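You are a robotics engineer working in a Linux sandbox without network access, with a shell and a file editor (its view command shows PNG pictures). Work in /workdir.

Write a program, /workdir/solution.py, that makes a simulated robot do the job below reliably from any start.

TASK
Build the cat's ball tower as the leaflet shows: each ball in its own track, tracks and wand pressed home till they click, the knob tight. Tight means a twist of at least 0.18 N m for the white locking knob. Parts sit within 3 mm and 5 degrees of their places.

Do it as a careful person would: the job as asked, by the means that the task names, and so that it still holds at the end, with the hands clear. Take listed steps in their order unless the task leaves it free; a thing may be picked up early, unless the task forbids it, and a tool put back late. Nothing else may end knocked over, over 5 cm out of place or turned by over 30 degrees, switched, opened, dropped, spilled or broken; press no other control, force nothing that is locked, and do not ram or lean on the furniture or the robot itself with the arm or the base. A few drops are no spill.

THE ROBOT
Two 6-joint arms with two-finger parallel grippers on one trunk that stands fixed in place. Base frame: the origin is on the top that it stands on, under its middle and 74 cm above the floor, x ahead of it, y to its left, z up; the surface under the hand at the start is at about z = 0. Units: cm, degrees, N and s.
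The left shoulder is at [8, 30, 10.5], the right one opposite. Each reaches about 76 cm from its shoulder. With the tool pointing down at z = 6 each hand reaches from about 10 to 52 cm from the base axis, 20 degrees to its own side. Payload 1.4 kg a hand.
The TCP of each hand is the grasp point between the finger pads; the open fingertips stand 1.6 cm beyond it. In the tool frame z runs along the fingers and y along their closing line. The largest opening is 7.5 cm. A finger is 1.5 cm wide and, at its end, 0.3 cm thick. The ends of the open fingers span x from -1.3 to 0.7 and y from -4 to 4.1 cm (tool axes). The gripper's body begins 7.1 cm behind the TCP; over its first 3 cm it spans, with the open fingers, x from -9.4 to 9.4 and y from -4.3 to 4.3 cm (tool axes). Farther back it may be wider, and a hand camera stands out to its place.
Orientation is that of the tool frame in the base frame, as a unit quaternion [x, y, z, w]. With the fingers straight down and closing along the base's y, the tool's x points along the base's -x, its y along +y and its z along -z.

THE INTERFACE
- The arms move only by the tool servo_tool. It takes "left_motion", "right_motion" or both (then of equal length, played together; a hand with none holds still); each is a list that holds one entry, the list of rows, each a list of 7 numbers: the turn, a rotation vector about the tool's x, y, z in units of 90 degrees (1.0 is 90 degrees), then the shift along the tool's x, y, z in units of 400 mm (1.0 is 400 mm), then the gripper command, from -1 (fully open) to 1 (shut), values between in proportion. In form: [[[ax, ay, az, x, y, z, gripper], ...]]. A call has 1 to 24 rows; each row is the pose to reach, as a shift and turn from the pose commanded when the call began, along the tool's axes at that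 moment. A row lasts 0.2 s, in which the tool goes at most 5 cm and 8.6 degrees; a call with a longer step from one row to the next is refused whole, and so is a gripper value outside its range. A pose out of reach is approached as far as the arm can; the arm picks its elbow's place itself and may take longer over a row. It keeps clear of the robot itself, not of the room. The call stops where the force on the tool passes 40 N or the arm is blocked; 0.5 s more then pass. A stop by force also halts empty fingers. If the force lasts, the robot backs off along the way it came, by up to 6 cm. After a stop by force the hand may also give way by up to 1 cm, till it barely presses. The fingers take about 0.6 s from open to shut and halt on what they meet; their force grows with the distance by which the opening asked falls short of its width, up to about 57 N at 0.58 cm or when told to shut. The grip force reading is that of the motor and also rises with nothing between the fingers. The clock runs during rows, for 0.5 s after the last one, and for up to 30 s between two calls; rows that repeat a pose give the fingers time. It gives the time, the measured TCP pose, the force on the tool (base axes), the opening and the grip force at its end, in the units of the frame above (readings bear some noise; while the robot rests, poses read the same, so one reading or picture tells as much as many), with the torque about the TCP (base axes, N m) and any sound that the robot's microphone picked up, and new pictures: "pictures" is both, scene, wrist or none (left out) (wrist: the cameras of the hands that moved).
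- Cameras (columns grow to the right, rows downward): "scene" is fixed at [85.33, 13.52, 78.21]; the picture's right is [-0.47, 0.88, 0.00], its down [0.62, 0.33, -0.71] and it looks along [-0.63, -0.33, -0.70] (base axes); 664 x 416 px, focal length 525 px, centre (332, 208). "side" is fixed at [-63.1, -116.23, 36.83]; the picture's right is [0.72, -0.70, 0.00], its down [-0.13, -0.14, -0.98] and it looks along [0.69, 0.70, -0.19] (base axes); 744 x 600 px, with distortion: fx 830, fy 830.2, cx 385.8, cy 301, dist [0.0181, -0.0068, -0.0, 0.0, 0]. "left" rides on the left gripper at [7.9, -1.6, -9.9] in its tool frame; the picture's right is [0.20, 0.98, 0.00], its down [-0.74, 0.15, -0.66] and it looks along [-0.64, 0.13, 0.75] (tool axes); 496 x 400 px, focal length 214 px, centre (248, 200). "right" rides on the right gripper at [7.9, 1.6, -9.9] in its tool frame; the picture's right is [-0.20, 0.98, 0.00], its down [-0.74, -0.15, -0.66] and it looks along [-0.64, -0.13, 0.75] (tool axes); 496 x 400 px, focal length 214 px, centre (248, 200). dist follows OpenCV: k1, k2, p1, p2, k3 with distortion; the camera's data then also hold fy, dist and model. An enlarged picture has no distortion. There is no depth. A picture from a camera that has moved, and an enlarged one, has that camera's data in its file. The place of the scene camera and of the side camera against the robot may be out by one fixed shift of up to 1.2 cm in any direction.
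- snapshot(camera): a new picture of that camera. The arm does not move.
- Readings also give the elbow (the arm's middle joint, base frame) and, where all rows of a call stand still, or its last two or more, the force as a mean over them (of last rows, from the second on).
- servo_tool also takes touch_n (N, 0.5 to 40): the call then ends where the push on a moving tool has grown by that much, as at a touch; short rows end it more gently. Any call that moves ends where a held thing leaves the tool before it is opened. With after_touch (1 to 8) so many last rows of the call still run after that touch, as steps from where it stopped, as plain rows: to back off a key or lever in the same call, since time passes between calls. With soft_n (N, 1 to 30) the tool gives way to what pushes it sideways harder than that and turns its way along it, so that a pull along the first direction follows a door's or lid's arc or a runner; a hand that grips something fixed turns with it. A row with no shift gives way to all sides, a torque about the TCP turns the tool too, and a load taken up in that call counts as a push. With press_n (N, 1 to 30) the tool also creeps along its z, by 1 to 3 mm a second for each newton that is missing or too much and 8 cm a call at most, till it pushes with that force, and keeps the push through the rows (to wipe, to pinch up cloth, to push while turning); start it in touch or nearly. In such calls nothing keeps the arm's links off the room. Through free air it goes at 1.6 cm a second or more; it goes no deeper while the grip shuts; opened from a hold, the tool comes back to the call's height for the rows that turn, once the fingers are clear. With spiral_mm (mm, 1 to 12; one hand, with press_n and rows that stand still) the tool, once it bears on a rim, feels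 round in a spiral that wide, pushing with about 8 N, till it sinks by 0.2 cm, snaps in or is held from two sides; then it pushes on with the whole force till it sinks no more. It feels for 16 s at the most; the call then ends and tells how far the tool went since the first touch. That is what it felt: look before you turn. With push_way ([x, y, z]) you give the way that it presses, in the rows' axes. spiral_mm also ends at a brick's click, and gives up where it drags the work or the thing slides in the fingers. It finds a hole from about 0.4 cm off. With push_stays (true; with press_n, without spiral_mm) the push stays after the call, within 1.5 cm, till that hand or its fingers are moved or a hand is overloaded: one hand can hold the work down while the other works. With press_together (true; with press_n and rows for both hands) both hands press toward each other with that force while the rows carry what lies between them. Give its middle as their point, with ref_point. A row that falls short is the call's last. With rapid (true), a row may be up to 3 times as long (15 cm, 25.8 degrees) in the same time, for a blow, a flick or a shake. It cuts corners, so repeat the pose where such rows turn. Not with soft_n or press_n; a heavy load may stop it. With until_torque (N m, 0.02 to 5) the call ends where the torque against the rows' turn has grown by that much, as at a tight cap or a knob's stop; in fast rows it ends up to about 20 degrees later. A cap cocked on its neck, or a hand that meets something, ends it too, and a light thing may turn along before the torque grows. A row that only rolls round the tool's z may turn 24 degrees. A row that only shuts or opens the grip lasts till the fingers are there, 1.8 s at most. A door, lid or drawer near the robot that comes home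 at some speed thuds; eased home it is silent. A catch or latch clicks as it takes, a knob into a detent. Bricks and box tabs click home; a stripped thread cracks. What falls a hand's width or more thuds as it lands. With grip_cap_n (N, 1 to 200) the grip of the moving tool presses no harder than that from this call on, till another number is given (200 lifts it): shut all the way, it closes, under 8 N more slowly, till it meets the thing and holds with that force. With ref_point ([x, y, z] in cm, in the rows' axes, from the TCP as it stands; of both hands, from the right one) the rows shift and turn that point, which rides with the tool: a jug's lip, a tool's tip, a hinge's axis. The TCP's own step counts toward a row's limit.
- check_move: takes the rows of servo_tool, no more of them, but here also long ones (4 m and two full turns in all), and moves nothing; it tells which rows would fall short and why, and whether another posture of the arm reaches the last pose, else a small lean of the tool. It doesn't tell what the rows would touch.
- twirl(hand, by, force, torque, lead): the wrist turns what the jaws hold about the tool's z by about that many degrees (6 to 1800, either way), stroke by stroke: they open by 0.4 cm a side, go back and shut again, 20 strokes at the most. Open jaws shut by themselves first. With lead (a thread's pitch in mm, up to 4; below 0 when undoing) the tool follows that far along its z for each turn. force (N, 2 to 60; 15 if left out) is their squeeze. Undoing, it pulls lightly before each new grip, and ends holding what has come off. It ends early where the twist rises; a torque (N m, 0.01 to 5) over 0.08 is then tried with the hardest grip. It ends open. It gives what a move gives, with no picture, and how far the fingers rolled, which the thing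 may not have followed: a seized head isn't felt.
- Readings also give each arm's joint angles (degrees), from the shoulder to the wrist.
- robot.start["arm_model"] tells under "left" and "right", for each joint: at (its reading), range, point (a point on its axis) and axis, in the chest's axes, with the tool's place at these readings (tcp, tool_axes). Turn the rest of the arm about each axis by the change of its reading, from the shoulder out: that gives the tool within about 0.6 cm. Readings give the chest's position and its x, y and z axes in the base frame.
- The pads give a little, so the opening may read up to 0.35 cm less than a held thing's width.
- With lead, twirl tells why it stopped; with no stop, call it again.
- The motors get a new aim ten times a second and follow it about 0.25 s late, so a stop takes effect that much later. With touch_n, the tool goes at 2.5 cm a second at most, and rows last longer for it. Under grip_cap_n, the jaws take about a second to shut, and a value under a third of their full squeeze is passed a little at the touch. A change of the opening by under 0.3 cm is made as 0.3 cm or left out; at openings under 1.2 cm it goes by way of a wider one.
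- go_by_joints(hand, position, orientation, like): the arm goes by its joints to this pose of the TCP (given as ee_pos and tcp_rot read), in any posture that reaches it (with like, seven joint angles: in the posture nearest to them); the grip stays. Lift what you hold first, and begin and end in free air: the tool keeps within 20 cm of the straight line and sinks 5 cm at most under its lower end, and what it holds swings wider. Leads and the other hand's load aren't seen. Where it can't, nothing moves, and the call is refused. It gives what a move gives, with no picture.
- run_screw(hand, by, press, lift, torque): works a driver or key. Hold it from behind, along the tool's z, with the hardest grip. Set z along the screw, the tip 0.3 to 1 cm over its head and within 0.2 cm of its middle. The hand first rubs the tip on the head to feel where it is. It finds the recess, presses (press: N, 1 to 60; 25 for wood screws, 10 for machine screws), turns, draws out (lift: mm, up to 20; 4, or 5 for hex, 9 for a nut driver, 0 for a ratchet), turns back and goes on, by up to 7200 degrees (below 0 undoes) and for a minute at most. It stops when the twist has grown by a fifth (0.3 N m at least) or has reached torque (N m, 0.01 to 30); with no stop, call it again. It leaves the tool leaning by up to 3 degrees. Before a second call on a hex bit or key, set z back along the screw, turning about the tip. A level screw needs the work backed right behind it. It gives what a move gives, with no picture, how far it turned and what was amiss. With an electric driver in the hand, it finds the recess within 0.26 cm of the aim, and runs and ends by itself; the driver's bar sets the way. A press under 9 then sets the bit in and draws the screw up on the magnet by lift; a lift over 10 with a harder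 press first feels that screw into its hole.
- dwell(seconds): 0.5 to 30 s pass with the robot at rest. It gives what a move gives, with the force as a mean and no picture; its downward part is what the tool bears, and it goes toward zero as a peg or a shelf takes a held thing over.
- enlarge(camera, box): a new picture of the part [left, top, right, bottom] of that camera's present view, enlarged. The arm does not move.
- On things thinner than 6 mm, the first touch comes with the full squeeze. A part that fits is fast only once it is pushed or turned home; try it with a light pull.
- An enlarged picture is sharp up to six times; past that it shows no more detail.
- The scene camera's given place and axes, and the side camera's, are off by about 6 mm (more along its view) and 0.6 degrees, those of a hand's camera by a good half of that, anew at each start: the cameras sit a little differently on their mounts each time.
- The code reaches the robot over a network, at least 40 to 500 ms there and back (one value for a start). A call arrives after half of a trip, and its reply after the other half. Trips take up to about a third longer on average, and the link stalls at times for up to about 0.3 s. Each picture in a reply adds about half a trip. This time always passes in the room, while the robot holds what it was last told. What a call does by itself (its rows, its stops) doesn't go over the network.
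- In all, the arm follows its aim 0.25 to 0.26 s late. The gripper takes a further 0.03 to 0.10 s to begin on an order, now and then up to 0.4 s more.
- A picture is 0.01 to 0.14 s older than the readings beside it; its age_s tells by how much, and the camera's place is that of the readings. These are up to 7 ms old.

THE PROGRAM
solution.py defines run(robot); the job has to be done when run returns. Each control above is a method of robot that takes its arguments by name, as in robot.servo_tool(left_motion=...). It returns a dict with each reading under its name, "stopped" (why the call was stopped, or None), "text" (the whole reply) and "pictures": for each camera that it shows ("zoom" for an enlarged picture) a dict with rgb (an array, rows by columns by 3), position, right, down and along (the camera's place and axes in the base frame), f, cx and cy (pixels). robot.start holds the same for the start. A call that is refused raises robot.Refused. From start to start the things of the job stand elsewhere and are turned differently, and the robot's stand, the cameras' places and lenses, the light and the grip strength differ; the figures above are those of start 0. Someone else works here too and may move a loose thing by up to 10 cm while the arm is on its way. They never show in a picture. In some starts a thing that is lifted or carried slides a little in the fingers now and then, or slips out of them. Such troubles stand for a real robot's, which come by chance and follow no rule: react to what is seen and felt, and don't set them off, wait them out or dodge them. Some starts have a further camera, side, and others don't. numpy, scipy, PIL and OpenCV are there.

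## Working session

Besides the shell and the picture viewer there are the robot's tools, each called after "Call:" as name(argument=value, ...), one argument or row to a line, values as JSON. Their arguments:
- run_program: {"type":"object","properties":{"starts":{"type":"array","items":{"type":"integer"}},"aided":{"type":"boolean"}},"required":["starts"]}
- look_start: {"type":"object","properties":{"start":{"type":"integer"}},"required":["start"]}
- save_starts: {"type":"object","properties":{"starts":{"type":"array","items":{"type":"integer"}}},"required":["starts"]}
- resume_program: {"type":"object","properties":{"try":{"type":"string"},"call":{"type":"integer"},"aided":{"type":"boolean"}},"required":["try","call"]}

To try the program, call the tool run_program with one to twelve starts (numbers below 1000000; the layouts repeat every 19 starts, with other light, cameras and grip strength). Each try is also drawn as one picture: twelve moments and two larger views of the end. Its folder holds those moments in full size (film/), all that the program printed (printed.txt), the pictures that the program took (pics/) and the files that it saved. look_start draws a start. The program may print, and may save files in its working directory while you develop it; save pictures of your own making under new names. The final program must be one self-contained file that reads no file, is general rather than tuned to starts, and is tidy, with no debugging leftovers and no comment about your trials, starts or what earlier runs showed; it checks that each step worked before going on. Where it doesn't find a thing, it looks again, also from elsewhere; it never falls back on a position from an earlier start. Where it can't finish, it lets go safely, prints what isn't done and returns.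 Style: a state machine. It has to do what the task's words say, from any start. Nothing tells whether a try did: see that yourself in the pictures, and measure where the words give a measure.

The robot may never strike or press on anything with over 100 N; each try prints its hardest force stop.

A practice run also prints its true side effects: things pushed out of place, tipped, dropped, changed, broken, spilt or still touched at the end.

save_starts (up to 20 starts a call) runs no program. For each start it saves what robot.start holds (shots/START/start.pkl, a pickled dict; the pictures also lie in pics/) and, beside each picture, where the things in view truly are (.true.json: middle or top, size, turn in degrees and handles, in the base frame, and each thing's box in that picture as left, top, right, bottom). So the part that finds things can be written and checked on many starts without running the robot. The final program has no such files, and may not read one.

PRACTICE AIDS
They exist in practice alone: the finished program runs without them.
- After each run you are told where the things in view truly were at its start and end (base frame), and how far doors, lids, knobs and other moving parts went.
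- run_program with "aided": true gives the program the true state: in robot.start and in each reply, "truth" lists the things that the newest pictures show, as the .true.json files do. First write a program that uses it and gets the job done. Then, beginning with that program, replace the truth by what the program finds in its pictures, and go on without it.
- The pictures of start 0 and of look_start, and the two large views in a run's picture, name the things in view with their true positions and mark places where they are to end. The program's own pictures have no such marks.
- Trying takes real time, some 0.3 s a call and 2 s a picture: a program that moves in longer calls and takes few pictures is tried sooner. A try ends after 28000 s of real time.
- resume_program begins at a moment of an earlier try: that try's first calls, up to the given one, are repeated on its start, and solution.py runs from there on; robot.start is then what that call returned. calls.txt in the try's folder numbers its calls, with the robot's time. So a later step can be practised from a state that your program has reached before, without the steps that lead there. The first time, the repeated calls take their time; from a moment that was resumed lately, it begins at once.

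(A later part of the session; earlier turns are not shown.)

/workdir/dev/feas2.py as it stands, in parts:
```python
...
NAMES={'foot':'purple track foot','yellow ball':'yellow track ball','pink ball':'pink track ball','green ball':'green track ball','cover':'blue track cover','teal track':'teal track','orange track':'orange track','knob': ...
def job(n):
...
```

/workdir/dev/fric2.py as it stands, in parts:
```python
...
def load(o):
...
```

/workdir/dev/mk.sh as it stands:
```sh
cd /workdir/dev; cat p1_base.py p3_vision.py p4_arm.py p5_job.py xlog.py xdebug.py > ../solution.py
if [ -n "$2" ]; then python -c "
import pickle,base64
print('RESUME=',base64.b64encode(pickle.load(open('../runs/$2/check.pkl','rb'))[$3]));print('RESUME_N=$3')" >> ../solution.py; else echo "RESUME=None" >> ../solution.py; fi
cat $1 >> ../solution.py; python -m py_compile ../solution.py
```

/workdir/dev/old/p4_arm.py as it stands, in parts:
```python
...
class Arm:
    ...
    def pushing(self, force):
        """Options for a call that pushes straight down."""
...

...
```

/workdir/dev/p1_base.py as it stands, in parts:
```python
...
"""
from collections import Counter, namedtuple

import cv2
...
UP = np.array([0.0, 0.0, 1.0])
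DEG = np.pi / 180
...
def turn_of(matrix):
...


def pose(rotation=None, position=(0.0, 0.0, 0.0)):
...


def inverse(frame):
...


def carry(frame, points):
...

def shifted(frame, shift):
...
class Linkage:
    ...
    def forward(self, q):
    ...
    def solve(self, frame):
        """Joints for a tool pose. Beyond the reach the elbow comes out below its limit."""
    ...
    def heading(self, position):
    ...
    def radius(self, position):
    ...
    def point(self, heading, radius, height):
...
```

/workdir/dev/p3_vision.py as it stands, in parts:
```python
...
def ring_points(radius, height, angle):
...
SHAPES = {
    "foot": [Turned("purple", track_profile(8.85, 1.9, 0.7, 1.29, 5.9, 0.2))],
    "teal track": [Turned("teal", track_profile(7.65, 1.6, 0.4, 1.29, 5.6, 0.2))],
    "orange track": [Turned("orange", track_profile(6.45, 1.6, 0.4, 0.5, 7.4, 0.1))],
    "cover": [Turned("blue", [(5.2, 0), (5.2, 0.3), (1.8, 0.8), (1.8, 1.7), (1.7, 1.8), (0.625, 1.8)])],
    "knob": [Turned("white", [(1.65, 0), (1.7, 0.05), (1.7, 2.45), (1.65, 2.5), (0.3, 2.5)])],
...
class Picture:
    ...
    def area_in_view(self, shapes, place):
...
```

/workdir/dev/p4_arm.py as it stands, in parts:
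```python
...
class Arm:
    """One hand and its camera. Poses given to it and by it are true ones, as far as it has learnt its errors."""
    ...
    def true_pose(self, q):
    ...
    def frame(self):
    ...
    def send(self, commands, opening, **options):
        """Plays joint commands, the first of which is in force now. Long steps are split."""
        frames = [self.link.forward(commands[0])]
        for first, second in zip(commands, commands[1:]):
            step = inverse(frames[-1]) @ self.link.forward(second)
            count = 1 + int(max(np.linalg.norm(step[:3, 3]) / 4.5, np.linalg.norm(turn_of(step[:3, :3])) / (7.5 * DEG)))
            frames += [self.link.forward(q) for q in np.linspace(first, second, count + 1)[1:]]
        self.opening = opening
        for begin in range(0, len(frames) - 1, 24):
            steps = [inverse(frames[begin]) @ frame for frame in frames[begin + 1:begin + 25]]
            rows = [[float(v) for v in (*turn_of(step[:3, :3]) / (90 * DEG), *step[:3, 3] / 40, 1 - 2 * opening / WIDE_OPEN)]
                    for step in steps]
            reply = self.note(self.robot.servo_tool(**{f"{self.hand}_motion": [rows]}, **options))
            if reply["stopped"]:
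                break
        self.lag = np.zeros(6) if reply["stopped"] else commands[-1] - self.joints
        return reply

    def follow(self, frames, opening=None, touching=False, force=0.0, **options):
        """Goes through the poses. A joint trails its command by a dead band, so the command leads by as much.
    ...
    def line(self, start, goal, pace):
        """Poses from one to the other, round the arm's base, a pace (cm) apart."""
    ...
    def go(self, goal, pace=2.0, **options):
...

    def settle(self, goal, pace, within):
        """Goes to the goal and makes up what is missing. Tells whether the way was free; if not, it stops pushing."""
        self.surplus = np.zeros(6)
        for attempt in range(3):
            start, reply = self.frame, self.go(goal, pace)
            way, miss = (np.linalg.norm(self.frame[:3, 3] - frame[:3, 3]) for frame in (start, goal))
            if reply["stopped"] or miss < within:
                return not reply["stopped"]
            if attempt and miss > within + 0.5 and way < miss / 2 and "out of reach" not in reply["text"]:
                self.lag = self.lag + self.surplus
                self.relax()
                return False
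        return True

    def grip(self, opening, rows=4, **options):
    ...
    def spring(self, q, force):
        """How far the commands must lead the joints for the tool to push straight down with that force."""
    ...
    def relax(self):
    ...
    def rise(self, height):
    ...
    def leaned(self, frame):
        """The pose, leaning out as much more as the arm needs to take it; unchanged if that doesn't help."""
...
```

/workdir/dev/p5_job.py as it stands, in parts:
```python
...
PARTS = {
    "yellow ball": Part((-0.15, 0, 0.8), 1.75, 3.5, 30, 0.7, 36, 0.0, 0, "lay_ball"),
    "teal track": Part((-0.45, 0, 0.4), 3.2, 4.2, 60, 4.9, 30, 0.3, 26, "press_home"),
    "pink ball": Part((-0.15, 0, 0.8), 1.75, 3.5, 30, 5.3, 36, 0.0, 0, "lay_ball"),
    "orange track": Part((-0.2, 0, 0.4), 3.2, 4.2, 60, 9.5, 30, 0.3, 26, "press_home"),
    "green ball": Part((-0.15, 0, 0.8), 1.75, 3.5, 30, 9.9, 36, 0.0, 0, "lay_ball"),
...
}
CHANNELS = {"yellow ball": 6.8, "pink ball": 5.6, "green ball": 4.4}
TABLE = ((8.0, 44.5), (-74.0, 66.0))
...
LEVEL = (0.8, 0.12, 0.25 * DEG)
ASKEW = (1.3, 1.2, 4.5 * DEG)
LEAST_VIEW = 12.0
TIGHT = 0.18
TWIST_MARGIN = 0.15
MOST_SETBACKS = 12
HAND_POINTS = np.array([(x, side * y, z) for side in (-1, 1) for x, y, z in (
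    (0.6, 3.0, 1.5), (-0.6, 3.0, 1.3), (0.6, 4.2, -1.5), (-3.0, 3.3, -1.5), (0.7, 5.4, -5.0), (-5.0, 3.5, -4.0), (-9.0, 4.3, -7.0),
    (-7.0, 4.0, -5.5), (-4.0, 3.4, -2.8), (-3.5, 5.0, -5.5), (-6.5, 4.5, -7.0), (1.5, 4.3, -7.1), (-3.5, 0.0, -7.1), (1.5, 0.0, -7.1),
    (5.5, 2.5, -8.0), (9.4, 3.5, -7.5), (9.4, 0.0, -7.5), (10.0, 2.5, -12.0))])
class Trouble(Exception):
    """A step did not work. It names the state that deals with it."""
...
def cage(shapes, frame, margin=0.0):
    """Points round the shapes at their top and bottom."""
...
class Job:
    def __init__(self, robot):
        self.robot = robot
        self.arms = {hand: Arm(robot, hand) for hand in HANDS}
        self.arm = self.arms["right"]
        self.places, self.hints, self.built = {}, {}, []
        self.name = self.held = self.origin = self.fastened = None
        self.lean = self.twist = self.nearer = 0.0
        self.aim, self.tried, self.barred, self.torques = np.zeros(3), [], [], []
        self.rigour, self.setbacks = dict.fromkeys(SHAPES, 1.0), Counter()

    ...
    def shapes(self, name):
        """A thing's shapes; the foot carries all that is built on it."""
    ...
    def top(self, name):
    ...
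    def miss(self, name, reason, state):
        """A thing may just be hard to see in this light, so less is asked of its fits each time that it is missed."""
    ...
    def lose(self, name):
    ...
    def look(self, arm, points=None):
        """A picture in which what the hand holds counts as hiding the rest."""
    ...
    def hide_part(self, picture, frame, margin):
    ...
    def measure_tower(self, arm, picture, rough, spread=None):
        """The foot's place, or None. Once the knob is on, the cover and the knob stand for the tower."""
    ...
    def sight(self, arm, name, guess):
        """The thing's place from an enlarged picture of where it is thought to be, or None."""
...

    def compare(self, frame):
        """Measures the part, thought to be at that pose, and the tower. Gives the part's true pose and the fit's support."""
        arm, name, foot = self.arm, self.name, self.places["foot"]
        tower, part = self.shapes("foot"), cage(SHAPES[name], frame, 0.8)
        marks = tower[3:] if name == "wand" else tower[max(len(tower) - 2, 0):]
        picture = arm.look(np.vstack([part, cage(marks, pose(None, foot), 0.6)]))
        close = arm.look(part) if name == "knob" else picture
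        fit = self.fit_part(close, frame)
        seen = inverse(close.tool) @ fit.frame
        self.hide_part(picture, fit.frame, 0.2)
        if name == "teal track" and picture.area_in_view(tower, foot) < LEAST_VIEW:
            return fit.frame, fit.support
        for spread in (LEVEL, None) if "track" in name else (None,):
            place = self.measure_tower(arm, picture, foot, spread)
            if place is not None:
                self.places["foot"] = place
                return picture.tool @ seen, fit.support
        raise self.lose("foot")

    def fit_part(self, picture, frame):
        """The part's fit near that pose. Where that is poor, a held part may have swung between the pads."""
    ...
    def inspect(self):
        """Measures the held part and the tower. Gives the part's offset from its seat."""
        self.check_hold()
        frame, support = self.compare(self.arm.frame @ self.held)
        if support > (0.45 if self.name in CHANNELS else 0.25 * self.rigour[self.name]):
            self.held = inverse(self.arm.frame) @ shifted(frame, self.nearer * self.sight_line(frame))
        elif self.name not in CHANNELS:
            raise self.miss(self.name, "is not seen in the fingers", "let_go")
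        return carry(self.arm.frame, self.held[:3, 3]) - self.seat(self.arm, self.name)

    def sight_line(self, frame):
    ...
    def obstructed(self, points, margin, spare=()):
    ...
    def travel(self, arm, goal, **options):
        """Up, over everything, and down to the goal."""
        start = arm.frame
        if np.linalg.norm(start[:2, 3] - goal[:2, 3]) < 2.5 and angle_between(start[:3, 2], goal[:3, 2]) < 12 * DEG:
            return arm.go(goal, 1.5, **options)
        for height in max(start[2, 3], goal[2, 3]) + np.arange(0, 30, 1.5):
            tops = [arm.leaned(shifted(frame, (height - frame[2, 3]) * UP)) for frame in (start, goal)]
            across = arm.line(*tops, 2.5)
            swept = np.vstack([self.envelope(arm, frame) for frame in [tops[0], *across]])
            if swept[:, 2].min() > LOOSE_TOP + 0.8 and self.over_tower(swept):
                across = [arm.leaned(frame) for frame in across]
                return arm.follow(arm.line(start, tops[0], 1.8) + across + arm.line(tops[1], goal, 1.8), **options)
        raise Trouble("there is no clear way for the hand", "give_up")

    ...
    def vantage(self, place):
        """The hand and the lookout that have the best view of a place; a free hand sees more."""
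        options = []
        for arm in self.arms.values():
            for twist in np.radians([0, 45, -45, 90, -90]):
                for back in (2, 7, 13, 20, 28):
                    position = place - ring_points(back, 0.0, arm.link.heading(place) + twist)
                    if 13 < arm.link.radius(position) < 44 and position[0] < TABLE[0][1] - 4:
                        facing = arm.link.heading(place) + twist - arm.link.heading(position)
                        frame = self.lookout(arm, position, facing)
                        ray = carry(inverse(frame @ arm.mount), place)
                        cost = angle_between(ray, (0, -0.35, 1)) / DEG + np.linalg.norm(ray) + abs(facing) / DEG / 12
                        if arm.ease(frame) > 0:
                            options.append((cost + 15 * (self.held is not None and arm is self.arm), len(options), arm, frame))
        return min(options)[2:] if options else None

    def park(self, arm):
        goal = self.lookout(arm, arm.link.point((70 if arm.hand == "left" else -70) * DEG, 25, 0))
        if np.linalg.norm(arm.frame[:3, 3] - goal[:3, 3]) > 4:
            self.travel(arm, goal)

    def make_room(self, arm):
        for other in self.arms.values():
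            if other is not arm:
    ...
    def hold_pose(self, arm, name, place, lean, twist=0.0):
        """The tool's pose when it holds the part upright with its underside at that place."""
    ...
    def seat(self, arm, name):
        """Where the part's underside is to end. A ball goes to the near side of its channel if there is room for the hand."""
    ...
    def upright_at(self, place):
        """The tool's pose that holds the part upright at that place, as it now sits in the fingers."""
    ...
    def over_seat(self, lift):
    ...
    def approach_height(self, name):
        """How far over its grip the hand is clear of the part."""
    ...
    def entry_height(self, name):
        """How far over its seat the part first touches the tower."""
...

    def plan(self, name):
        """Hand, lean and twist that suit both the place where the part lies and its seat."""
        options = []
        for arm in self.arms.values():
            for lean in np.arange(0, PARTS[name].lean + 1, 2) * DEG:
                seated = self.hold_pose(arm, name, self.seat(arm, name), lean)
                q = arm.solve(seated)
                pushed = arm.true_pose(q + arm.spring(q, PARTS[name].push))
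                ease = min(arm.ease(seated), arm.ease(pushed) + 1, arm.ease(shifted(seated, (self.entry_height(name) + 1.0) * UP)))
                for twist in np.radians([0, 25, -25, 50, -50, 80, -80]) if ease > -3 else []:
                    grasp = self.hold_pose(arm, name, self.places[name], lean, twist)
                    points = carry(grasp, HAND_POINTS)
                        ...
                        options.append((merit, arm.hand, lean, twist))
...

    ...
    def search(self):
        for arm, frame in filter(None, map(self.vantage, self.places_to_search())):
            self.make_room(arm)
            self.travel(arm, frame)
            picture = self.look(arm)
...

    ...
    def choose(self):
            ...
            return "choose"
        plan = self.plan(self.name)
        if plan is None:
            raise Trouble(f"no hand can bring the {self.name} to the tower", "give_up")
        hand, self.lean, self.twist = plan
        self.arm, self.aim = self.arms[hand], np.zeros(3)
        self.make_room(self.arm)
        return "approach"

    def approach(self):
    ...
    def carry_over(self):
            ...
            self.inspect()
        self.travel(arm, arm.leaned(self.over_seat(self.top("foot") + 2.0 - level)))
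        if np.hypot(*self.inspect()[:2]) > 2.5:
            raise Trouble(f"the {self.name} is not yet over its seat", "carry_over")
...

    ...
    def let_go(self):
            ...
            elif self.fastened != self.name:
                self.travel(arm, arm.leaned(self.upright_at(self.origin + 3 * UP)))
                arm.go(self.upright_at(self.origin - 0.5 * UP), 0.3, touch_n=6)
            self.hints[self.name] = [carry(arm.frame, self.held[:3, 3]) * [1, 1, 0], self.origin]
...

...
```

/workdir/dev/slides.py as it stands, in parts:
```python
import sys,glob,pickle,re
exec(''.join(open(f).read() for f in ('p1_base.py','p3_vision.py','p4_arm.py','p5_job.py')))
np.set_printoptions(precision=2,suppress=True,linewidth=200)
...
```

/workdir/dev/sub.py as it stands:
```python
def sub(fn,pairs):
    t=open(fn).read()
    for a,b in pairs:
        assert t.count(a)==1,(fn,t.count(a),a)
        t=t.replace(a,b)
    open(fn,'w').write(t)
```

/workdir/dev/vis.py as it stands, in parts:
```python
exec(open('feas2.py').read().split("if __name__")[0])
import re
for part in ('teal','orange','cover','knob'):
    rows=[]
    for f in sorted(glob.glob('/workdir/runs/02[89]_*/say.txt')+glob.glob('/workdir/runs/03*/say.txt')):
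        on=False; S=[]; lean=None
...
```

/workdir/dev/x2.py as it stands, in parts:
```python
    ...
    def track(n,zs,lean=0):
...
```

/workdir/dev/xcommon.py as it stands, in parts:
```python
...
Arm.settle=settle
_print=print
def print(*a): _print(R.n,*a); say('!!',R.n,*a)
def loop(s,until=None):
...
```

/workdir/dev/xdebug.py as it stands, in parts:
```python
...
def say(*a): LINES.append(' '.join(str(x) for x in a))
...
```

```bash
cd /workdir/dev; sed -n 268,284p p5_job.py; cp p4_arm.py old/p4_arm_v2.py; python - <<'E'
from sub import sub
sub('p1_base.py',[('from collections import Counter, namedtuple\n','import re\nfrom collections import Counter, namedtuple\nfrom itertools import product\n')])
sub('p4_arm.py',[
('''        """Plays joint commands, the first of which is in force now. Long steps are split."""
        frames = [self.link.forward(commands[0])]
        for first, second in zip(commands, commands[1:]):
            step = inverse(frames[-1]) @ self.link.forward(second)
            count = 1 + int(max(np.linalg.norm(step[:3, 3]) / 4.5, np.linalg.norm(turn_of(step[:3, :3])) / (7.5 * DEG)))
            frames += [self.link.forward(q) for q in np.linspace(first, second, count + 1)[1:]]
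        self.opening = opening
''','''        """Plays joint commands, the first of which is in force now. Long steps are split. A row out of reach is the last."""
        path = [commands[0]]
        for first, second in zip(commands, commands[1:]):
            step = inverse(self.link.forward(first)) @ self.link.forward(second)
            count = 1 + int(max(np.linalg.norm(step[:3, 3]) / 4.5, np.linalg.norm(turn_of(step[:3, :3])) / (7.5 * DEG)))
            path += list(np.linspace(first, second, count + 1)[1:])
        frames, self.opening = [self.link.forward(q) for q in path], opening
'''),
('''            if reply["stopped"]:
                break
        self.lag = np.zeros(6) if reply["stopped"] else commands[-1] - self.joints
''','''            short = re.search(r"out of reach.*?row (\\d+)", reply["text"])
            if reply["stopped"] or short:
                break
        self.lag = np.zeros(6) if reply["stopped"] else path[begin + int(short[1]) if short else -1] - self.joints
'''),
('''    def settle(self, goal, pace, within):''','''    def reach(self, frames, **options):
        """Goes through the poses. Tells whether it has come near the last; if not, it stops pushing."""
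        self.surplus = np.zeros(6)
        self.follow(frames, **options)
        arrived = np.linalg.norm(self.frame[:3, 3] - frames[-1][:3, 3]) < 2.5
        if not arrived:
            self.give_way()
        return arrived

    def settle(self, goal, pace, within):'''),
('''                self.lag = self.lag + self.surplus
                self.relax()
                return False
        return True
''','''                self.give_way()
                return False
        return True

    def give_way(self):
        self.lag = self.lag + self.surplus
        self.relax()
'''),
])
sub('p5_job.py',[
('LEAST_VIEW = 12.0\n','LEAST_VIEW = 12.0\nLEAST_RADIUS = 18.0\n'),
('self.name = self.held = self.origin = self.fastened = None','self.name = self.held = self.origin = self.fastened = self.site = None'),
('''    def compare(self, frame):
        """Measures the part, thought to be at that pose, and the tower. Gives the part's true pose and the fit's support."""
        arm, name, foot = self.arm, self.name, self.places["foot"]
        tower, part = self.shapes("foot"), cage(SHAPES[name], frame, 0.8)
        marks = tower[3:] if name == "wand" else tower[max(len(tower) - 2, 0):]
        picture = arm.look(np.vstack([part, cage(marks, pose(None, foot), 0.6)]))
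        close = arm.look(part) if name == "knob" else picture
        fit = self.fit_part(close, frame)
        seen = inverse(close.tool) @ fit.frame
        self.hide_part(picture, fit.frame, 0.2)
        if name == "teal track" and picture.area_in_view(tower, foot) < LEAST_VIEW:
            return fit.frame, fit.support
        for spread in (LEVEL, None) if "track" in name else (None,):
            place = self.measure_tower(arm, picture, foot, spread)
            if place is not None:
                self.places["foot"] = place
                return picture.tool @ seen, fit.support
        raise self.lose("foot")
''','''    def confirm(self, arm, name):
        """Measures a thing anew where it was last seen."""
        place = self.sight(arm, name, self.places[name])
        if place is None:
            raise self.lose(name)
        self.places[name] = place

    def view_part(self, frame):
        """The fit of the part, thought to be at that pose, and a picture that also shows the tower."""
        tower, part = self.shapes("foot"), cage(SHAPES[self.name], frame, 0.8)
        marks = tower[3:] if self.name == "wand" else tower[max(len(tower) - 2, 0):]
        picture = self.arm.look(np.vstack([part, cage(marks, pose(None, self.places["foot"]), 0.6)]))
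        fit = self.fit_part(self.arm.look(part) if self.name == "knob" else picture, frame)
        self.hide_part(picture, fit.frame, 0.2)
        return fit, picture

    def view_tower(self, picture):
        """Measures the tower, unless the part hides it."""
        if self.name == "teal track" and picture.area_in_view(self.shapes("foot"), self.places["foot"]) < LEAST_VIEW:
            return
        for spread in (LEVEL, None) if "track" in self.name else (None,):
            place = self.measure_tower(self.arm, picture, self.places["foot"], spread)
            if place is not None:
                self.places["foot"] = place
                return
        raise self.lose("foot")

    def compare(self, frame):
        """Measures the part, thought to be at that pose, and the tower. Gives the part's true pose and the fit's support."""
        fit, picture = self.view_part(frame)
        seen = inverse(fit.picture.tool) @ fit.frame
        self.view_tower(picture)
        return picture.tool @ seen, fit.support
'''),
('''        frame, support = self.compare(self.arm.frame @ self.held)
        if support > (0.45 if self.name in CHANNELS else 0.25 * self.rigour[self.name]):
            self.held = inverse(self.arm.frame) @ shifted(frame, self.nearer * self.sight_line(frame))
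        elif self.name not in CHANNELS:
            raise self.miss(self.name, "is not seen in the fingers", "let_go")
''','''        fit, picture = self.view_part(self.arm.frame @ self.held)
        if fit.support > (0.45 if self.name in CHANNELS else 0.25 * self.rigour[self.name]):
            self.held = inverse(self.arm.frame) @ shifted(fit.frame, self.nearer * self.sight_line(fit.frame))
        elif self.name not in CHANNELS:
            raise self.miss(self.name, "is not seen in the fingers", "let_go")
        self.view_tower(picture)
'''),
('''        """Up, over everything, and down to the goal."""''','''        """Up, over everything, and down to the goal. Tells whether the hand has come there."""'''),
('return arm.go(goal, 1.5, **options)','return arm.reach(arm.line(start, goal, 1.5), **options)'),
('return arm.follow(arm.line(start, tops[0], 1.8)','return arm.reach(arm.line(start, tops[0], 1.8)'),
('''    def plan(self, name):''','''    def seat_ease(self, arm, lean):
        """How easily the hand, leaning so, brings the part to its seat and pushes it home."""
        seated = self.hold_pose(arm, self.name, self.seat(arm, self.name), lean)
        q = arm.solve(seated)
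        pushed = arm.true_pose(q + arm.spring(q, PARTS[self.name].push))
        return min(arm.ease(seated), arm.ease(pushed) + 1, arm.ease(shifted(seated, (self.entry_height(self.name) + 1.0) * UP)))

    def crowding(self, grasp, name):
        """How much the table and the other things are in the way of a grasp, from 0 to 3, which rules it out."""
        points = carry(grasp, HAND_POINTS)
        if points[HAND_POINTS[:, 2] < -5, 2].min() < 2.2:
            return 3
        return sum(self.obstructed(points, margin, [name]) for margin in (1.0, 0.2, -0.5))

    def displaced(self):
        return np.linalg.norm((self.places["foot"] - self.site)[:2]) > 2.0

    def plan(self, name):'''),
('''        for arm in self.arms.values():
            for lean in np.arange(0, PARTS[name].lean + 1, 2) * DEG:
                seated = self.hold_pose(arm, name, self.seat(arm, name), lean)
                q = arm.solve(seated)
                pushed = arm.true_pose(q + arm.spring(q, PARTS[name].push))
                ease = min(arm.ease(seated), arm.ease(pushed) + 1, arm.ease(shifted(seated, (self.entry_height(name) + 1.0) * UP)))
                for twist in np.radians([0, 25, -25, 50, -50, 80, -80]) if ease > -3 else []:
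                    grasp = self.hold_pose(arm, name, self.places[name], lean, twist)
                    points = carry(grasp, HAND_POINTS)
                    crowding = sum(self.obstructed(points, margin, [name]) for margin in (1.0, 0.2, -0.5))
                    if points[:, 2][HAND_POINTS[:, 2] < -5].min() > 2.2 and crowding < 3:
                        both = min(ease, arm.ease(grasp), arm.ease(shifted(grasp, self.approach_height(name) * UP)))
                        far = arm.link.radius(self.places[name]) + arm.link.radius(self.places["foot"])
                        failures = sum(abs(line @ grasp[:3, 1]) > 0.8 for part, line in self.barred if part == name)
                        merit = min(both, 6.0) * 3 - (lean + abs(twist) / 2) / DEG / 4 - far / 8 - 15 * (crowding + 2 * failures)
                        options.append((merit, arm.hand, lean, twist))
                        if both > 0 and not crowding + failures:
                            break
        return max(options)[1:] if options else None
''','''        for arm, lean in product(self.arms.values(), np.arange(0, PARTS[name].lean + 1, 2) * DEG):
            ease = self.seat_ease(arm, lean)
            for twist in np.radians([0, 25, -25, 50, -50, 80, -80]) if ease > -3 else []:
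                grasp = self.hold_pose(arm, name, self.places[name], lean, twist)
                crowding = self.crowding(grasp, name)
                if crowding < 3:
                    both = min(ease, arm.ease(grasp), arm.ease(shifted(grasp, self.approach_height(name) * UP)))
                    far = arm.link.radius(self.places[name]) + arm.link.radius(self.places["foot"])
                    failures = sum(abs(line @ grasp[:3, 1]) > 0.8 for part, line in self.barred if part == name)
                    merit = min(both, 6.0) * 3 - (lean + abs(twist) / 2) / DEG / 4 - far / 8 - 15 * (crowding + 2 * failures)
                    options.append(Plan(merit, arm.hand, lean, twist, both))
                    if both > 0 and not crowding + failures:
                        break
        return max(options, default=None)

    def plan_slide(self, name, level):
        """Hand, lean and twist with which the tower, held like that part at that level, can be slid to its site."""
        options, foot = [], self.places["foot"]
        for arm, lean, twist in product(self.arms.values(), np.radians(range(0, 65, 4)), np.radians([0, 45, -45, 90, -90])):
            grasp = self.hold_pose(arm, name, foot + level * UP, lean, twist)
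            ease = min(arm.ease(shifted(grasp, shift)) for shift in (0.0, self.approach_height(name) * UP, self.site - foot))
            if ease > -1 and not self.crowding(grasp, "foot"):
                options.append(Plan(min(ease, 4.0) * 3 - (lean + abs(twist) / 4) / DEG / 4, arm.hand, lean, twist, ease))
        return max(options, default=None)
'''),
('''CHANNELS = {''','''Plan = namedtuple("Plan", "merit hand lean twist ease")
CHANNELS = {'''),
('''        plan = self.plan(self.name)
        if plan is None:
            raise Trouble(f"no hand can bring the {self.name} to the tower", "give_up")
        hand, self.lean, self.twist = plan
        self.arm, self.aim = self.arms[hand], np.zeros(3)
        self.make_room(self.arm)
        return "approach"
''','''        if self.site is None:
            self.note_site(self.places["foot"])
        plan = self.plan(self.name)
        if self.displaced() and (plan is None or plan.ease < 3):
            raise Trouble("the tower has been moved out of easy reach", "slide_back")
        self.adopt(plan, f"no hand can bring the {self.name} to the tower")
        return "approach"

    def note_site(self, foot):
        """The tower's site is where the foot first stood, but not too near an arm's base."""
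        link = min((arm.link for arm in self.arms.values()), key=lambda link: link.radius(foot))
        self.site = link.point(link.heading(foot), max(link.radius(foot), LEAST_RADIUS), 0.0)

    def adopt(self, plan, complaint):
        if plan is None:
            raise Trouble(complaint, "give_up")
        self.arm, self.lean, self.twist, self.aim = self.arms[plan.hand], plan.lean, plan.twist, np.zeros(3)
        self.make_room(self.arm)

    def slide_back(self):
        """Takes the tower by its top and slides it back to its site. The bare foot's hub is like that of the teal track."""
        name = next((name for name in self.built[::-1] if name not in CHANNELS), "teal track")
        level, clear = PARTS[name].level if name in self.built else 0.3, self.approach_height(name)
        self.adopt(self.plan_slide(name, level), "no hand can move the tower")
        arm = self.arm
        for lift in (clear + 3, clear, 0.0):
            goal = self.hold_pose(arm, name, self.places["foot"] + (level + lift) * UP, self.lean, self.twist)
            if lift > clear:
                self.travel(arm, arm.leaned(goal), opening=PARTS[name].width + 2.6)
            elif not arm.settle(goal, 0.8, 0.3):
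                arm.rise(clear + 3 - lift)
                raise Trouble("something is in the way to the tower", "choose")
            if lift:
                self.confirm(arm, "foot")
        arm.grip(0.0, 6, grip_cap_n=PARTS[name].squeeze)
        arm.go(shifted(arm.frame, (self.site - self.places["foot"]) * [1, 1, 0] + 0.2 * UP), 0.5, touching=True)
        arm.relax()
        arm.grip(PARTS[name].width + 2.0)
        arm.rise(clear + 1)
        self.places["foot"] = self.site
        self.confirm(arm, "foot")
        return "choose"
'''),
('''        self.make_room(arm)
        if self.name == "teal track":''','''        if self.displaced() and self.seat_ease(arm, self.lean) < 1:
            raise Trouble(f"the {self.name} can't be brought to the moved tower in this grip", "let_go")
        self.make_room(arm)
        if self.name == "teal track":'''),
('self.over_seat(self.top("foot") + 2.0 - level)))\n','self.over_seat(self.top("foot") + (3.0 if "track" in self.name else 2.0) - level)))\n'),
('''                self.travel(arm, arm.leaned(self.upright_at(self.origin + 3 * UP)))
''','''                if not self.travel(arm, arm.leaned(self.upright_at(self.origin + 3 * UP))):
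                    raise Trouble(f"the {self.name} can't be taken back", "let_go")
'''),
])
E
grep -n "def carry_over" -A 16 p5_job.py
```

```text
            frame = shifted(frame, UP)
        return arm.leaned(frame)

    def vantage(self, place):
        """The hand and the lookout that have the best view of a place; a free hand sees more."""
        options = []
        for arm in self.arms.values():
            for twist in np.radians([0, 45, -45, 90, -90]):
                for back in (2, 7, 13, 20, 28):
                    position = place - ring_points(back, 0.0, arm.link.heading(place) + twist)
                    if 13 < arm.link.radius(position) < 44 and position[0] < TABLE[0][1] - 4:
                        facing = arm.link.heading(place) + twist - arm.link.heading(position)
                        frame = self.lookout(arm, position, facing)
                        ray = carry(inverse(frame @ arm.mount), place)
                        cost = angle_between(ray, (0, -0.35, 1)) / DEG + np.linalg.norm(ray) + abs(facing) / DEG / 12
                        if arm.ease(frame) > 0:
                            options.append((cost + 15 * (self.held is not None and arm is self.arm), len(options), arm, frame))
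564:    def carry_over(self):
565-        """Brings the part over its seat. From there the teal track may hide the foot, so that is first seen from the side."""
566-        arm, level = self.arm, PARTS[self.name].level
567-        if self.displaced() and self.seat_ease(arm, self.lean) < 1:
568-            raise Trouble(f"the {self.name} can't be brought to the moved tower in this grip", "let_go")
569-        self.make_room(arm)
570-        if self.name == "teal track":
571-            above = self.over_seat(LOOSE_TOP + 1.5 - level)
572-            self.travel(arm, arm.leaned(shifted(above, 4.0 * above[:3, 1])))
573-            self.inspect()
574-        self.travel(arm, arm.leaned(self.over_seat(self.top("foot") + (3.0 if "track" in self.name else 2.0) - level)))
575-        if np.hypot(*self.inspect()[:2]) > 2.5:
576-            raise Trouble(f"the {self.name} is not yet over its seat", "carry_over")
577-        return "align"
578-
579-    def align(self):
580-        entry, self.aim = self.entry_height(self.name), self.likely_seat()
```

```bash
cd /workdir/dev; python - <<'E'
from sub import sub
sub('p5_job.py',[
('''        self.adopt(plan, f"no hand can bring the {self.name} to the tower")
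''','''        if plan is None:
            raise Trouble(f"no hand can bring the {self.name} to the tower", "give_up")
        self.adopt(plan)
'''),
('''    def adopt(self, plan, complaint):
        if plan is None:
            raise Trouble(complaint, "give_up")
''','''    def adopt(self, plan):
'''),
('''        self.adopt(self.plan_slide(name, level), "no hand can move the tower")
''','''        plan = self.plan_slide(name, level)
        if plan is None:
            self.site = self.places["foot"]
            raise Trouble("no hand can move the tower", "choose")
        self.adopt(plan)
'''),
])
t=open('xcommon.py').read()
t=t.replace("_print=print\n","""_reach=Arm.reach
def reach(s,frames,**k):
    ok=_reach(s,frames,**k); miss=np.linalg.norm(s.frame[:3,3]-frames[-1][:3,3])
    if miss>1.2: say('   REACH',R.n,R.tag,ok,'miss %.2f'%miss)
    return ok
Arm.reach=reach
_print=print
""")
open('xcommon.py','w').write(t)
E
cat > feas4.py <<'E'
exec(open('feas2.py').read().split("if __name__")[0])
import time
rng=np.random.default_rng(0); names=list(PARTS); res=Counter()
for n in range(19):
    J=job(n); home=J.places['foot'].copy(); J.note_site(home); P0=dict(J.places); line=''
    if len(P0)<9: print(n,'missing',set(NAMES)-set(P0))
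    for k in range(12):
        a=k*np.pi/6; foot=home+ring_points(rng.uniform(5,10),0,a)
        if min(x.link.radius(foot) for x in J.arms.values())<12.3: continue
        if any(np.linalg.norm((p-foot)[:2])<8.85+SHAPES[m][0].radius for m,p in P0.items() if m!='foot'): continue
        s=''
        for i,name in enumerate(names):
            if name not in P0: continue
            J.built=names[:i]; J.name=name; J.places={m:p for m,p in P0.items() if m not in J.built}; J.places['foot']=foot
            p=J.plan(name)
            if p is not None and p.ease>=3: s+='.'; res['ok']+=1; continue
            top=next((m for m in J.built[::-1] if m not in CHANNELS),'teal track'); lv=PARTS[top].level if top in J.built else .3
            q=J.plan_slide(top,lv)
            if q is None: c='x' if p is None or p.ease<0 else 'm'
            else: c='s' if J.arms[q.hand].link.radius(foot)<35 else 'F'
            s+=c; res[c]+=1
        if s.strip('.'): line+=' r%.0f/%.0f:%s'%(*[x.link.radius(foot) for x in J.arms.values()],s)
    print(n,line,flush=True)
print(res)
E
(time python feas4.py) > /tmp/feas4.txt 2>&1 &
sh mk.sh xcommon.py
```

```text
(no output)
```

Call:
run_program(
  starts=[8005],
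  aided=true,
)

```text
start 8005: the program ran to its end; ended at 934 s after 498 calls; force stops 0; side effects: none; picture: runs/037_start8005/film.png
truly, at the start (base frame, cm): purple track foot middle [23.7, -30.1, 3.0], turned -86.0 degrees; yellow track ball middle [21.3, -55.6, 2.2], turned -89.0 degrees; pink track ball middle [21.4, -63.6, 2.2], turned -89.0 degrees; green track ball middle [21.2, -47.6, 2.2], turned -89.0 degrees; blue track cover middle [37.2, 2.1, 1.3], turned -109.0 degrees; teal track middle [22.0, -2.6, 3.2], turned -109.0 degrees; orange track middle [34.7, -50.5, 4.1], turned -89.0 degrees; white locking knob middle [30.4, -63.5, 1.7], turned -89.0 degrees; red teaser wand middle [39.9, -63.9, 5.2], turned -89.0 degrees; ball tower leaflet middle [57.9, -25.3, 13.3], turned -90.0 degrees; purple t-shirt middle [59.2, 23.8, 4.4], its own corners (two of the hem, then the upper outer ends) [[49.8, 23.0, 0.3], [60.2, 25.6, 0.2], [51.1, 10.9, 1.2], [52.3, 29.7, 0.1]], the middle of its top edge [70.2, 20.6, 0.5], 12% lying open; grey ball tray middle [30.8, -55.5, 0.9], turned -89.0 degrees; white track tray middle [27.9, -1.0, 0.6], turned -109.0 degrees; game token middle [80.0, -40.0, -0.3], turned 90.0 degrees; game token middle [80.0, -40.0, -0.8], turned 60.0 degrees; game token middle [80.0, -40.0, -1.2], turned 30.0 degrees
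truly, at the end (base frame, cm): purple track foot middle [23.5, -30.3, 3.0], turned -86.0 degrees; yellow track ball middle [30.4, -29.6, 2.5], turned -31.0 degrees; pink track ball middle [29.1, -29.9, 7.1], turned -23.0 degrees; green track ball middle [27.8, -30.1, 11.7], turned -41.0 degrees; blue track cover middle [23.6, -30.3, 15.0], turned -157.0 degrees; teal track middle [23.5, -30.3, 7.7], turned -170.0 degrees; orange track middle [23.5, -30.3, 13.2], turned -54.0 degrees; white locking knob middle [23.5, -30.3, 17.2], turned -49.0 degrees; red teaser wand middle [23.5, -30.3, 22.0], turned -45.0 degrees; grey ball tray middle [30.8, -55.5, 0.9], turned -89.0 degrees
truly, parts that move: brown mailer right front ear turns from 90 (shut) to 0 (open) degrees: -0 at the start, -0 to -0 on the way, -0 at the end
459 The knob is tight: it stood 0.37 N m.
498 The ball tower is built.
```

```bash
cat /tmp/feas4.txt; cd /workdir/runs/037_start8005; grep "REACH\|SETTLE" say.txt; awk '/STATE grasp orange/{f=1} f' say.txt | head -n 50 | cut -c1-230
```

```text
0  r49/16:...s..ss r54/13:..ss.FFF r62/15:.s.s.Fss
1  r17/53:.s.s..s. r18/49:.s....s.
2  r38/49:..F..... r34/51:..s..... r31/54:..ss.... r24/49:..s..... r24/45:..s..... r26/41:..s..... r30/38:F.s..... r33/39:..s..... r38/37:F.F..... r39/41:F.F..... r38/45:..F.....
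3  r50/17:...s...s r53/13:..ss.FFF r56/13:.s.s.FFF r60/14:.s.s.FFs r64/18:.s.....s
4  r40/30:....s... r43/29:....s...
5  r42/36:F....... r39/37:F....... r36/37:F....... r32/38:F....... r32/34:s....... r32/32:s....... r36/28:s....... r40/23:s....... r43/24:s....... r44/27:s....... r47/29:ss...... r47/33:ss......
6  r55/15:...s.Fss
7  r53/17:.......s r57/13:.s.s.FFF r62/13:.s.s.FFF
8 
9  r27/58:..s..... r20/56:...s.... r15/57:.sss.FFs r17/52:.s...... r16/49:.ss..F.. r27/51:..s.....
10 
11  r18/54:.s.s..s. r18/50:.s...... r28/41:..s.....
12  r50/19:.......s r51/14:...s..FF r56/14:...s.FFF r59/12:ssssFFFF r61/15:.s.s.Fss r65/18:.s.....s
13  r21/55:...s.... r18/54:.s.s..s. r17/51:.s....s. r18/47:.s......
14  r55/15:...s.Fss r60/15:.s.s.Fss r64/19:.......s
15  r19/58:...s.... r20/54:...s....
16  r49/16:...s...s r59/15:.s.s.Fss r61/18:.s.....s
17  r56/17:.s.....s r61/17:.s.....s r64/17:.s.....s
18 
Counter({'ok': 1546, 's': 112, 'F': 46})

real	11m57.694s
user	11m50.323s
sys	0m0.278s
110 STATE grasp orange track right 0 0 t 213.2
112 STATE carry_over orange track right 0 0 t 218.5
  fit66 114 orange1 sup 0.56 col 0.99 seen 6.04 sd 0.01 0.12 [ 23.41 -29.72  13.51] axis [-3.41  0.8 ] chg [-0.01 -0.03  0.01]
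  fit67 114 purple2 sup 0.57 col 0.97 seen 4.40 sd 0.01 0.14 [ 23.23 -30.     0.07] axis [ 0.1  -0.23] chg [-0.08 -0.2   0.08]
   offset [0.15 0.32 3.94] aim [0. 0.] [('orange', [23.6, -29.7, 17.2], 4, -53.0), ('foot', [23.7, -30.1, 3.0], 0, -86.0)]
114 STATE align orange track right 0 0 t 223.5
  fit68 117 orange1 sup 0.56 col 0.99 seen 6.05 sd 0.01 0.11 [ 23.34 -29.99  11.57] axis [-0.85  0.07] chg [ 0.08  0.01 -0.  ]
  fit69 117 purple2 sup 0.55 col 0.96 seen 4.29 sd 0.01 0.14 [ 23.32 -30.13   0.09] axis [ 0.04 -0.17] chg [ 0.07 -0.08  0.03]
   offset [0.01 0.17 1.98] aim [0. 0.] [('orange', [23.7, -29.9, 15.2], 1, -54.0), ('foot', [23.7, -30.1, 3.0], 0, -86.0)]
  fit70 121 orange1 sup 0.56 col 0.99 seen 6.05 sd 0.01 0.11 [ 23.27 -30.19  11.  ] axis [0.22 0.09] chg [-0.04 -0.    0.05]
  fit71 121 purple2 sup 0.53 col 0.96 seen 4.12 sd 0.01 0.14 [ 23.31 -30.14   0.1 ] axis [-0.04 -0.02] chg [-0.02  0.02  0.01]
   offset [-0.03 -0.05  1.41] aim [0. 0.] [('orange', [23.7, -30.2, 14.6], 0, -54.0), ('foot', [23.7, -30.1, 3.0], 0, -86.0)]
121 STATE insert orange track right 0 0 t 234.1
  fit72 123 orange1 sup 0.55 col 0.99 seen 6.02 sd 0.01 0.11 [ 23.32 -30.17  10.05] axis [-0.08  0.12] chg [-0.02 -0.02 -0.03]
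  fit73 123 purple2 sup 0.54 col 0.93 seen 4.14 sd 0.01 0.14 [ 23.31 -30.15   0.08] axis [-0.12  0.01] chg [ 0.01 -0.01 -0.02]
   offset [ 0.03 -0.03  0.47] aim [0. 0.] [('orange', [23.8, -30.1, 13.7], 0, -54.0), ('foot', [23.7, -30.1, 3.0], 0, -86.0)]
123 STATE press_home orange track right 0 0 t 238.3
124    call {} [0.02 0.06 0.1 ] [-0.09 -0.1 ] F [ 3.9 -1.4  2.7] M [-0.07  0.07 -0.06] gap 4.09  [('orange', [23.8, -30.1, 13.3], 0, -54.0), ('foot', [23.7, -30.1, 3.0], 0, -86.0)]
125    call {} [ 0.03 -0.01  0.08] [0.03 0.01] F [0.6 1.2 1. ] M [-0.04 -0.03 -0.03] gap 4.09  [('orange', [23.8, -30.1, 13.3], 0, -54.0), ('foot', [23.7, -30.1, 3.0], 0, -86.0)]
126    call {} [ 0.05 -0.02  0.07] [-0.08  0.01] F [-0.1  0.5  3.5] M [-0.02  0.03  0.  ] gap 4.09  [('orange', [23.8, -30.1, 13.3], 0, -54.0), ('foot', [23.7, -30.1, 3.0], 0, -86.0)]
127    call {} [0.06 0.03 0.05] [-0.08  0.01] F [ 1.7 -0.1  6.1] M [-0.04  0.   -0.02] gap 4.09  [('orange', [23.8, -30.1, 13.3], 0, -54.0), ('foot', [23.7, -30.1, 3.0], 0, -86.0)]
128    call {} [0.06 0.04 0.03] [-0.08  0.01] F [ 1.3 -0.2  9.9] M [-0.06 -0.05 -0.03] gap 4.09  [('orange', [23.8, -30.1, 13.3], 0, -54.0), ('foot', [23.7, -30.1, 3.0], 0, -86.0)]
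129    call {} [0.08 0.01 0.02] [-0.08  0.01] F [ 0.7  0.2 11.1] M [-0.06 -0.03 -0.06] gap 4.09  [('orange', [23.8, -30.1, 13.3], 0, -54.0), ('foot', [23.7, -30.1, 3.0], 0, -86.0)]
130    call {} [ 0.08  0.05 -0.  ] [-0.08  0.01] F [ 2.4 -0.1 16.4] M [-0.08 -0.01 -0.05] gap 4.09  [('orange', [23.8, -30.1, 13.3], 0, -54.0), ('foot', [23.7, -30.1, 3.0], 0, -86.0)]
131    call {} [ 0.08  0.05 -0.01] [-0.08  0.01] F [ 2.3  0.2 19.2] M [-0.09  0.09 -0.03] gap 4.09  [('orange', [23.8, -30.1, 13.3], 0, -54.0), ('foot', [23.7, -30.1, 3.0], 0, -86.0)]
132    call {} [ 0.07  0.03 -0.05] [-0.2   0.01] F [ 1.3 -0.5 21.7] M [-0.05  0.08 -0.08] gap 4.09  [('orange', [23.8, -30.1, 13.3], 0, -54.0), ('foot', [23.7, -30.1, 3.0], 0, -86.0)]
133    call {} [ 0.05 -0.02 -0.13] [-0.08  0.01] F [ 2.3 -0.2 24.3] M [-0.14  0.06  0.  ] gap 4.09 heard: snap [('orange', [23.7, -30.1, 13.2], 0, -54.0), ('foot', [23.7, -30.1, 3.0], 0, -86.0)]
134    call {} [-0.   -0.04 -0.04] [-0.2   0.12] F [0.1 0.9 0.8] M [-0.08 -0.04  0.04] gap 4.09  [('orange', [23.7, -30.1, 13.2], 0, -54.0), ('foot', [23.7, -30.1, 3.0], 0, -86.0)]
134 STATE release orange track right 0 0 t 258.0
136 STATE verify orange track right 0 0 t 261.5
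  fit74 137 orange1 sup 0.55 col 0.99 seen 7.30 sd 0.01 0.09 [ 23.2  -30.19   9.58] axis [ 0.24 -0.27] chg [-0.09 -0.04 -0.  ]
  fit75 137 purple2 sup 0.52 col 0.93 seen 4.22 sd 0.01 0.13 [ 23.18 -30.16   0.1 ] axis [ 0.09 -0.06] chg [-0.1  -0.01  0.02]
137 STATE choose orange track right 0 0 t 261.5
137 STATE approach green ball right 2 0 t 261.5
  fit76 139 green1 sup 0.83 col 0.96 seen 0.60 sd 0.02 0.30 [ 21.02 -47.77  -0.12] axis [0. 0.] chg [ 0.09 -0.03 -0.2 ]
  fit77 141 green1 sup 0.89 col 0.95 seen 0.60 sd 0.02 0.30 [ 21.03 -47.7   -0.02] axis [-0.  0.] chg [-0.13  0.13  0.1 ]
  fit78 143 green1 sup 0.87 col 0.93 seen 0.60 sd 0.02 0.30 [ 21.   -47.66   0.08] axis [0. 0.] chg [0.02 0.09 0.1 ]
143 STATE grasp green ball right 2 0 t 273.8
146 STATE carry_over green ball right 2 0 t 280.9
  fit79 148 green1 sup 0.77 col 0.75 seen 0.31 sd 0.07 0.10 [ 28.12 -30.16  19.17] axis [-11.72   0.22] chg [ 0.1  -0.06  0.16]
  fit80 148 purple3 sup 0.52 col 1.00 seen 6.43 sd 0.02 0.10 [ 23.51 -29.42  -0.01] axis [-0.36 -1.15] chg [ 0.31  0.74 -0.11]
   offset [ 0.34 -0.28  9.27] aim [0. 0.] [('green', [28.0, -30.1, 21.1], 12, -41.0), ('foot', [23.7, -30.1, 3.0], 0, -86.0)]
148 STATE align green ball right 2 0 t 286.1
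  fit81 151 green1 sup 0.74 col 0.63 seen 0.33 sd 0.06 0.10 [ 28.08 -29.88  11.85] axis [-0.34 -0.09] chg [ 0.17  0.02 -0.24]
  fit82 151 purple3 sup 0.53 col 1.00 seen 5.99 sd 0.02 0.09 [ 23.36 -29.99   0.03] axis [-0.09  0.1 ] chg [-0.06 -0.02  0.03]
   offset [0.34 0.08 1.92] aim [0. 0.] [('green', [28.2, -29.8, 14.0], 1, -41.0), ('foot', [23.7, -30.1, 3.0], 0, -86.0)]
  fit83 155 green1 sup 0.55 col 0.61 seen 0.32 sd 0.06 0.10 [ 27.71 -30.1   11.64] axis [-0.29  0.08] chg [-0.06 -0.07  0.03]
  fit84 155 purple3 sup 0.55 col 1.00 seen 5.91 sd 0.02 0.09 [ 23.44 -30.11   0.01] axis [-0.17  0.13] chg [ 0.09 -0.14  0.  ]
   offset [-0.08 -0.01  1.73] aim [0. 0.] [('green', [27.8, -29.8, 13.8], 1, -41.0), ('foot', [23.7, -30.1, 3.0], 0, -86.0)]
155 STATE lay_ball green ball right 2 0 t 298.1
```

```bash
cd /workdir/runs; python - <<'E'
import pickle,glob,numpy as np
np.set_printoptions(precision=1,suppress=True)
for d in sorted(glob.glob('02[2-9]_*')+glob.glob('03*')):
    try: L=pickle.load(open(d+'/log.pkl','rb'))
    except Exception: continue
    last={}; out=[]
    for e in L:
        for t in e['rep'].get('truth',[]):
            n=t['name']
            if not any(k in n for k in('track','knob','wand','tray')): continue
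            c=np.array(t['centre'])
            if n in last and np.linalg.norm((c-last[n][0])[:2])>2 and abs(c[2]-last[n][0][2])<0.45 and c[2]<5.5: out.append('%s %d-%d %s %s->%s'%(n,last[n][1],e['n'],e['tag'],last[n][0][:2],c[:2]))
            last[n]=(c,e['n'])
    out=[o for o in out if not o.startswith('yellow')]
    if out and not d.startswith(('026','027')): print(d,' | '.join(out)[:330])
E
grep -B8 -A8 "not yet over" 035_start8009/say.txt | cut -c1-220
```

```text
024_start39 purple track foot 135-136 carry_over [24.7 13.3]->[22.1 17.8]
028_start115 orange track 112-113 approach [ 31.1 -10.3]->[ 29.1 -10.6]
029_start121 orange track 86-87 approach [ 34.1 -50.3]->[ 37.1 -54.5]
032_start3403 white locking knob 276-277 approach [ 30.5 -33.3]->[ 36.5 -33.7]
033_start7007 orange track 121-122 approach [33.1 -8.9]->[30.1 -9.6]
034_start20020 orange track 124-125 approach [ 33.9 -10.7]->[ 36.2 -12.2]
034_start7016 white locking knob 202-203 approach [ 29.2 -41.4]->[ 33.4 -38.2]
035_start8005 purple track foot 121-122 carry_over [ 23.7 -30.1]->[ 19.1 -27.1]
035_start8007 orange track 117-118 approach [ 32.2 -10.6]->[ 29.3 -10.7]
035_start8011 orange track 127-128 approach [ 30.3 -49.5]->[ 25.4 -51.8]
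   SETTLE 33 approach True calls 3 miss 0.49 within 0.20
  fit35 34 yellow1 sup 0.80 col 0.98 seen 0.60 sd 0.02 0.30 [ 15.92 -15.15   0.27] axis [-0.  0.] chg [-0.05  0.19  0.02]
  fit36 37 yellow1 sup 0.80 col 0.97 seen 0.60 sd 0.02 0.30 [ 16.09 -15.3    0.28] axis [-0.  0.] chg [ 0.03 -0.09  0.  ]
37 STATE grasp yellow ball left 6 0 t 89.8
42 STATE carry_over yellow ball left 6 0 t 100.9
  fit37 45 yellow1 sup 0.93 col 0.95 seen 0.32 sd 0.05 0.10 [35.16 12.49  7.72] axis [-0.09  0.53] chg [ 0.4  -0.17 -0.1 ]
  fit38 45 purple1 sup 0.60 col 1.00 seen 6.38 sd 0.01 0.08 [30.11 16.73 -0.08] axis [ 0.34 -0.41] chg [ 1.31  0.46 -0.01]
   offset [10.98 -7.46  7.15] aim [0. 0.] [('yellow', [35.5, 13.2, 9.9], 19, -42.0), ('foot', [30.4, 16.8, 3.0], 0, 30.0)]
!! 45 carry_over: the yellow ball is not yet over its seat
45 STATE carry_over yellow ball left 6 0 t 107.8
  fit39 47 yellow1 sup 0.77 col 0.94 seen 0.33 sd 0.03 0.10 [23.77 20.06  8.4 ] axis [-0.02  0.39] chg [-0.25  0.03  0.28]
  fit40 47 purple1 sup 0.61 col 0.91 seen 5.42 sd 0.01 0.10 [29.54 16.13 -0.29] axis [ 0.5  -0.54] chg [-0.57 -0.56 -0.29]
   offset [0.01 0.54 7.93] aim [0. 0.] [('yellow', [24.3, 20.4, 10.3], 19, -40.0), ('foot', [30.4, 16.8, 3.0], 0, 30.0)]
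47 STATE align yellow ball left 6 0 t 112.3
  fit41 50 yellow1 sup 0.82 col 0.94 seen 0.34 sd 0.03 0.10 [23.87 19.55  2.77] axis [0.16 0.01] chg [0.04 0.01 0.  ]
  fit42 50 purple1 sup 0.61 col 0.85 seen 4.79 sd 0.01 0.08 [29.74 16.02 -0.02] axis [ 0.15 -0.21] chg [ 0.03 -0.02  0.01]
   offset [-0.03  0.09  2.08] aim [0. 0.] [('yellow', [24.3, 19.9, 4.5], 18, -41.0), ('foot', [30.4, 16.8, 3.0], 0, 30.0)]
```

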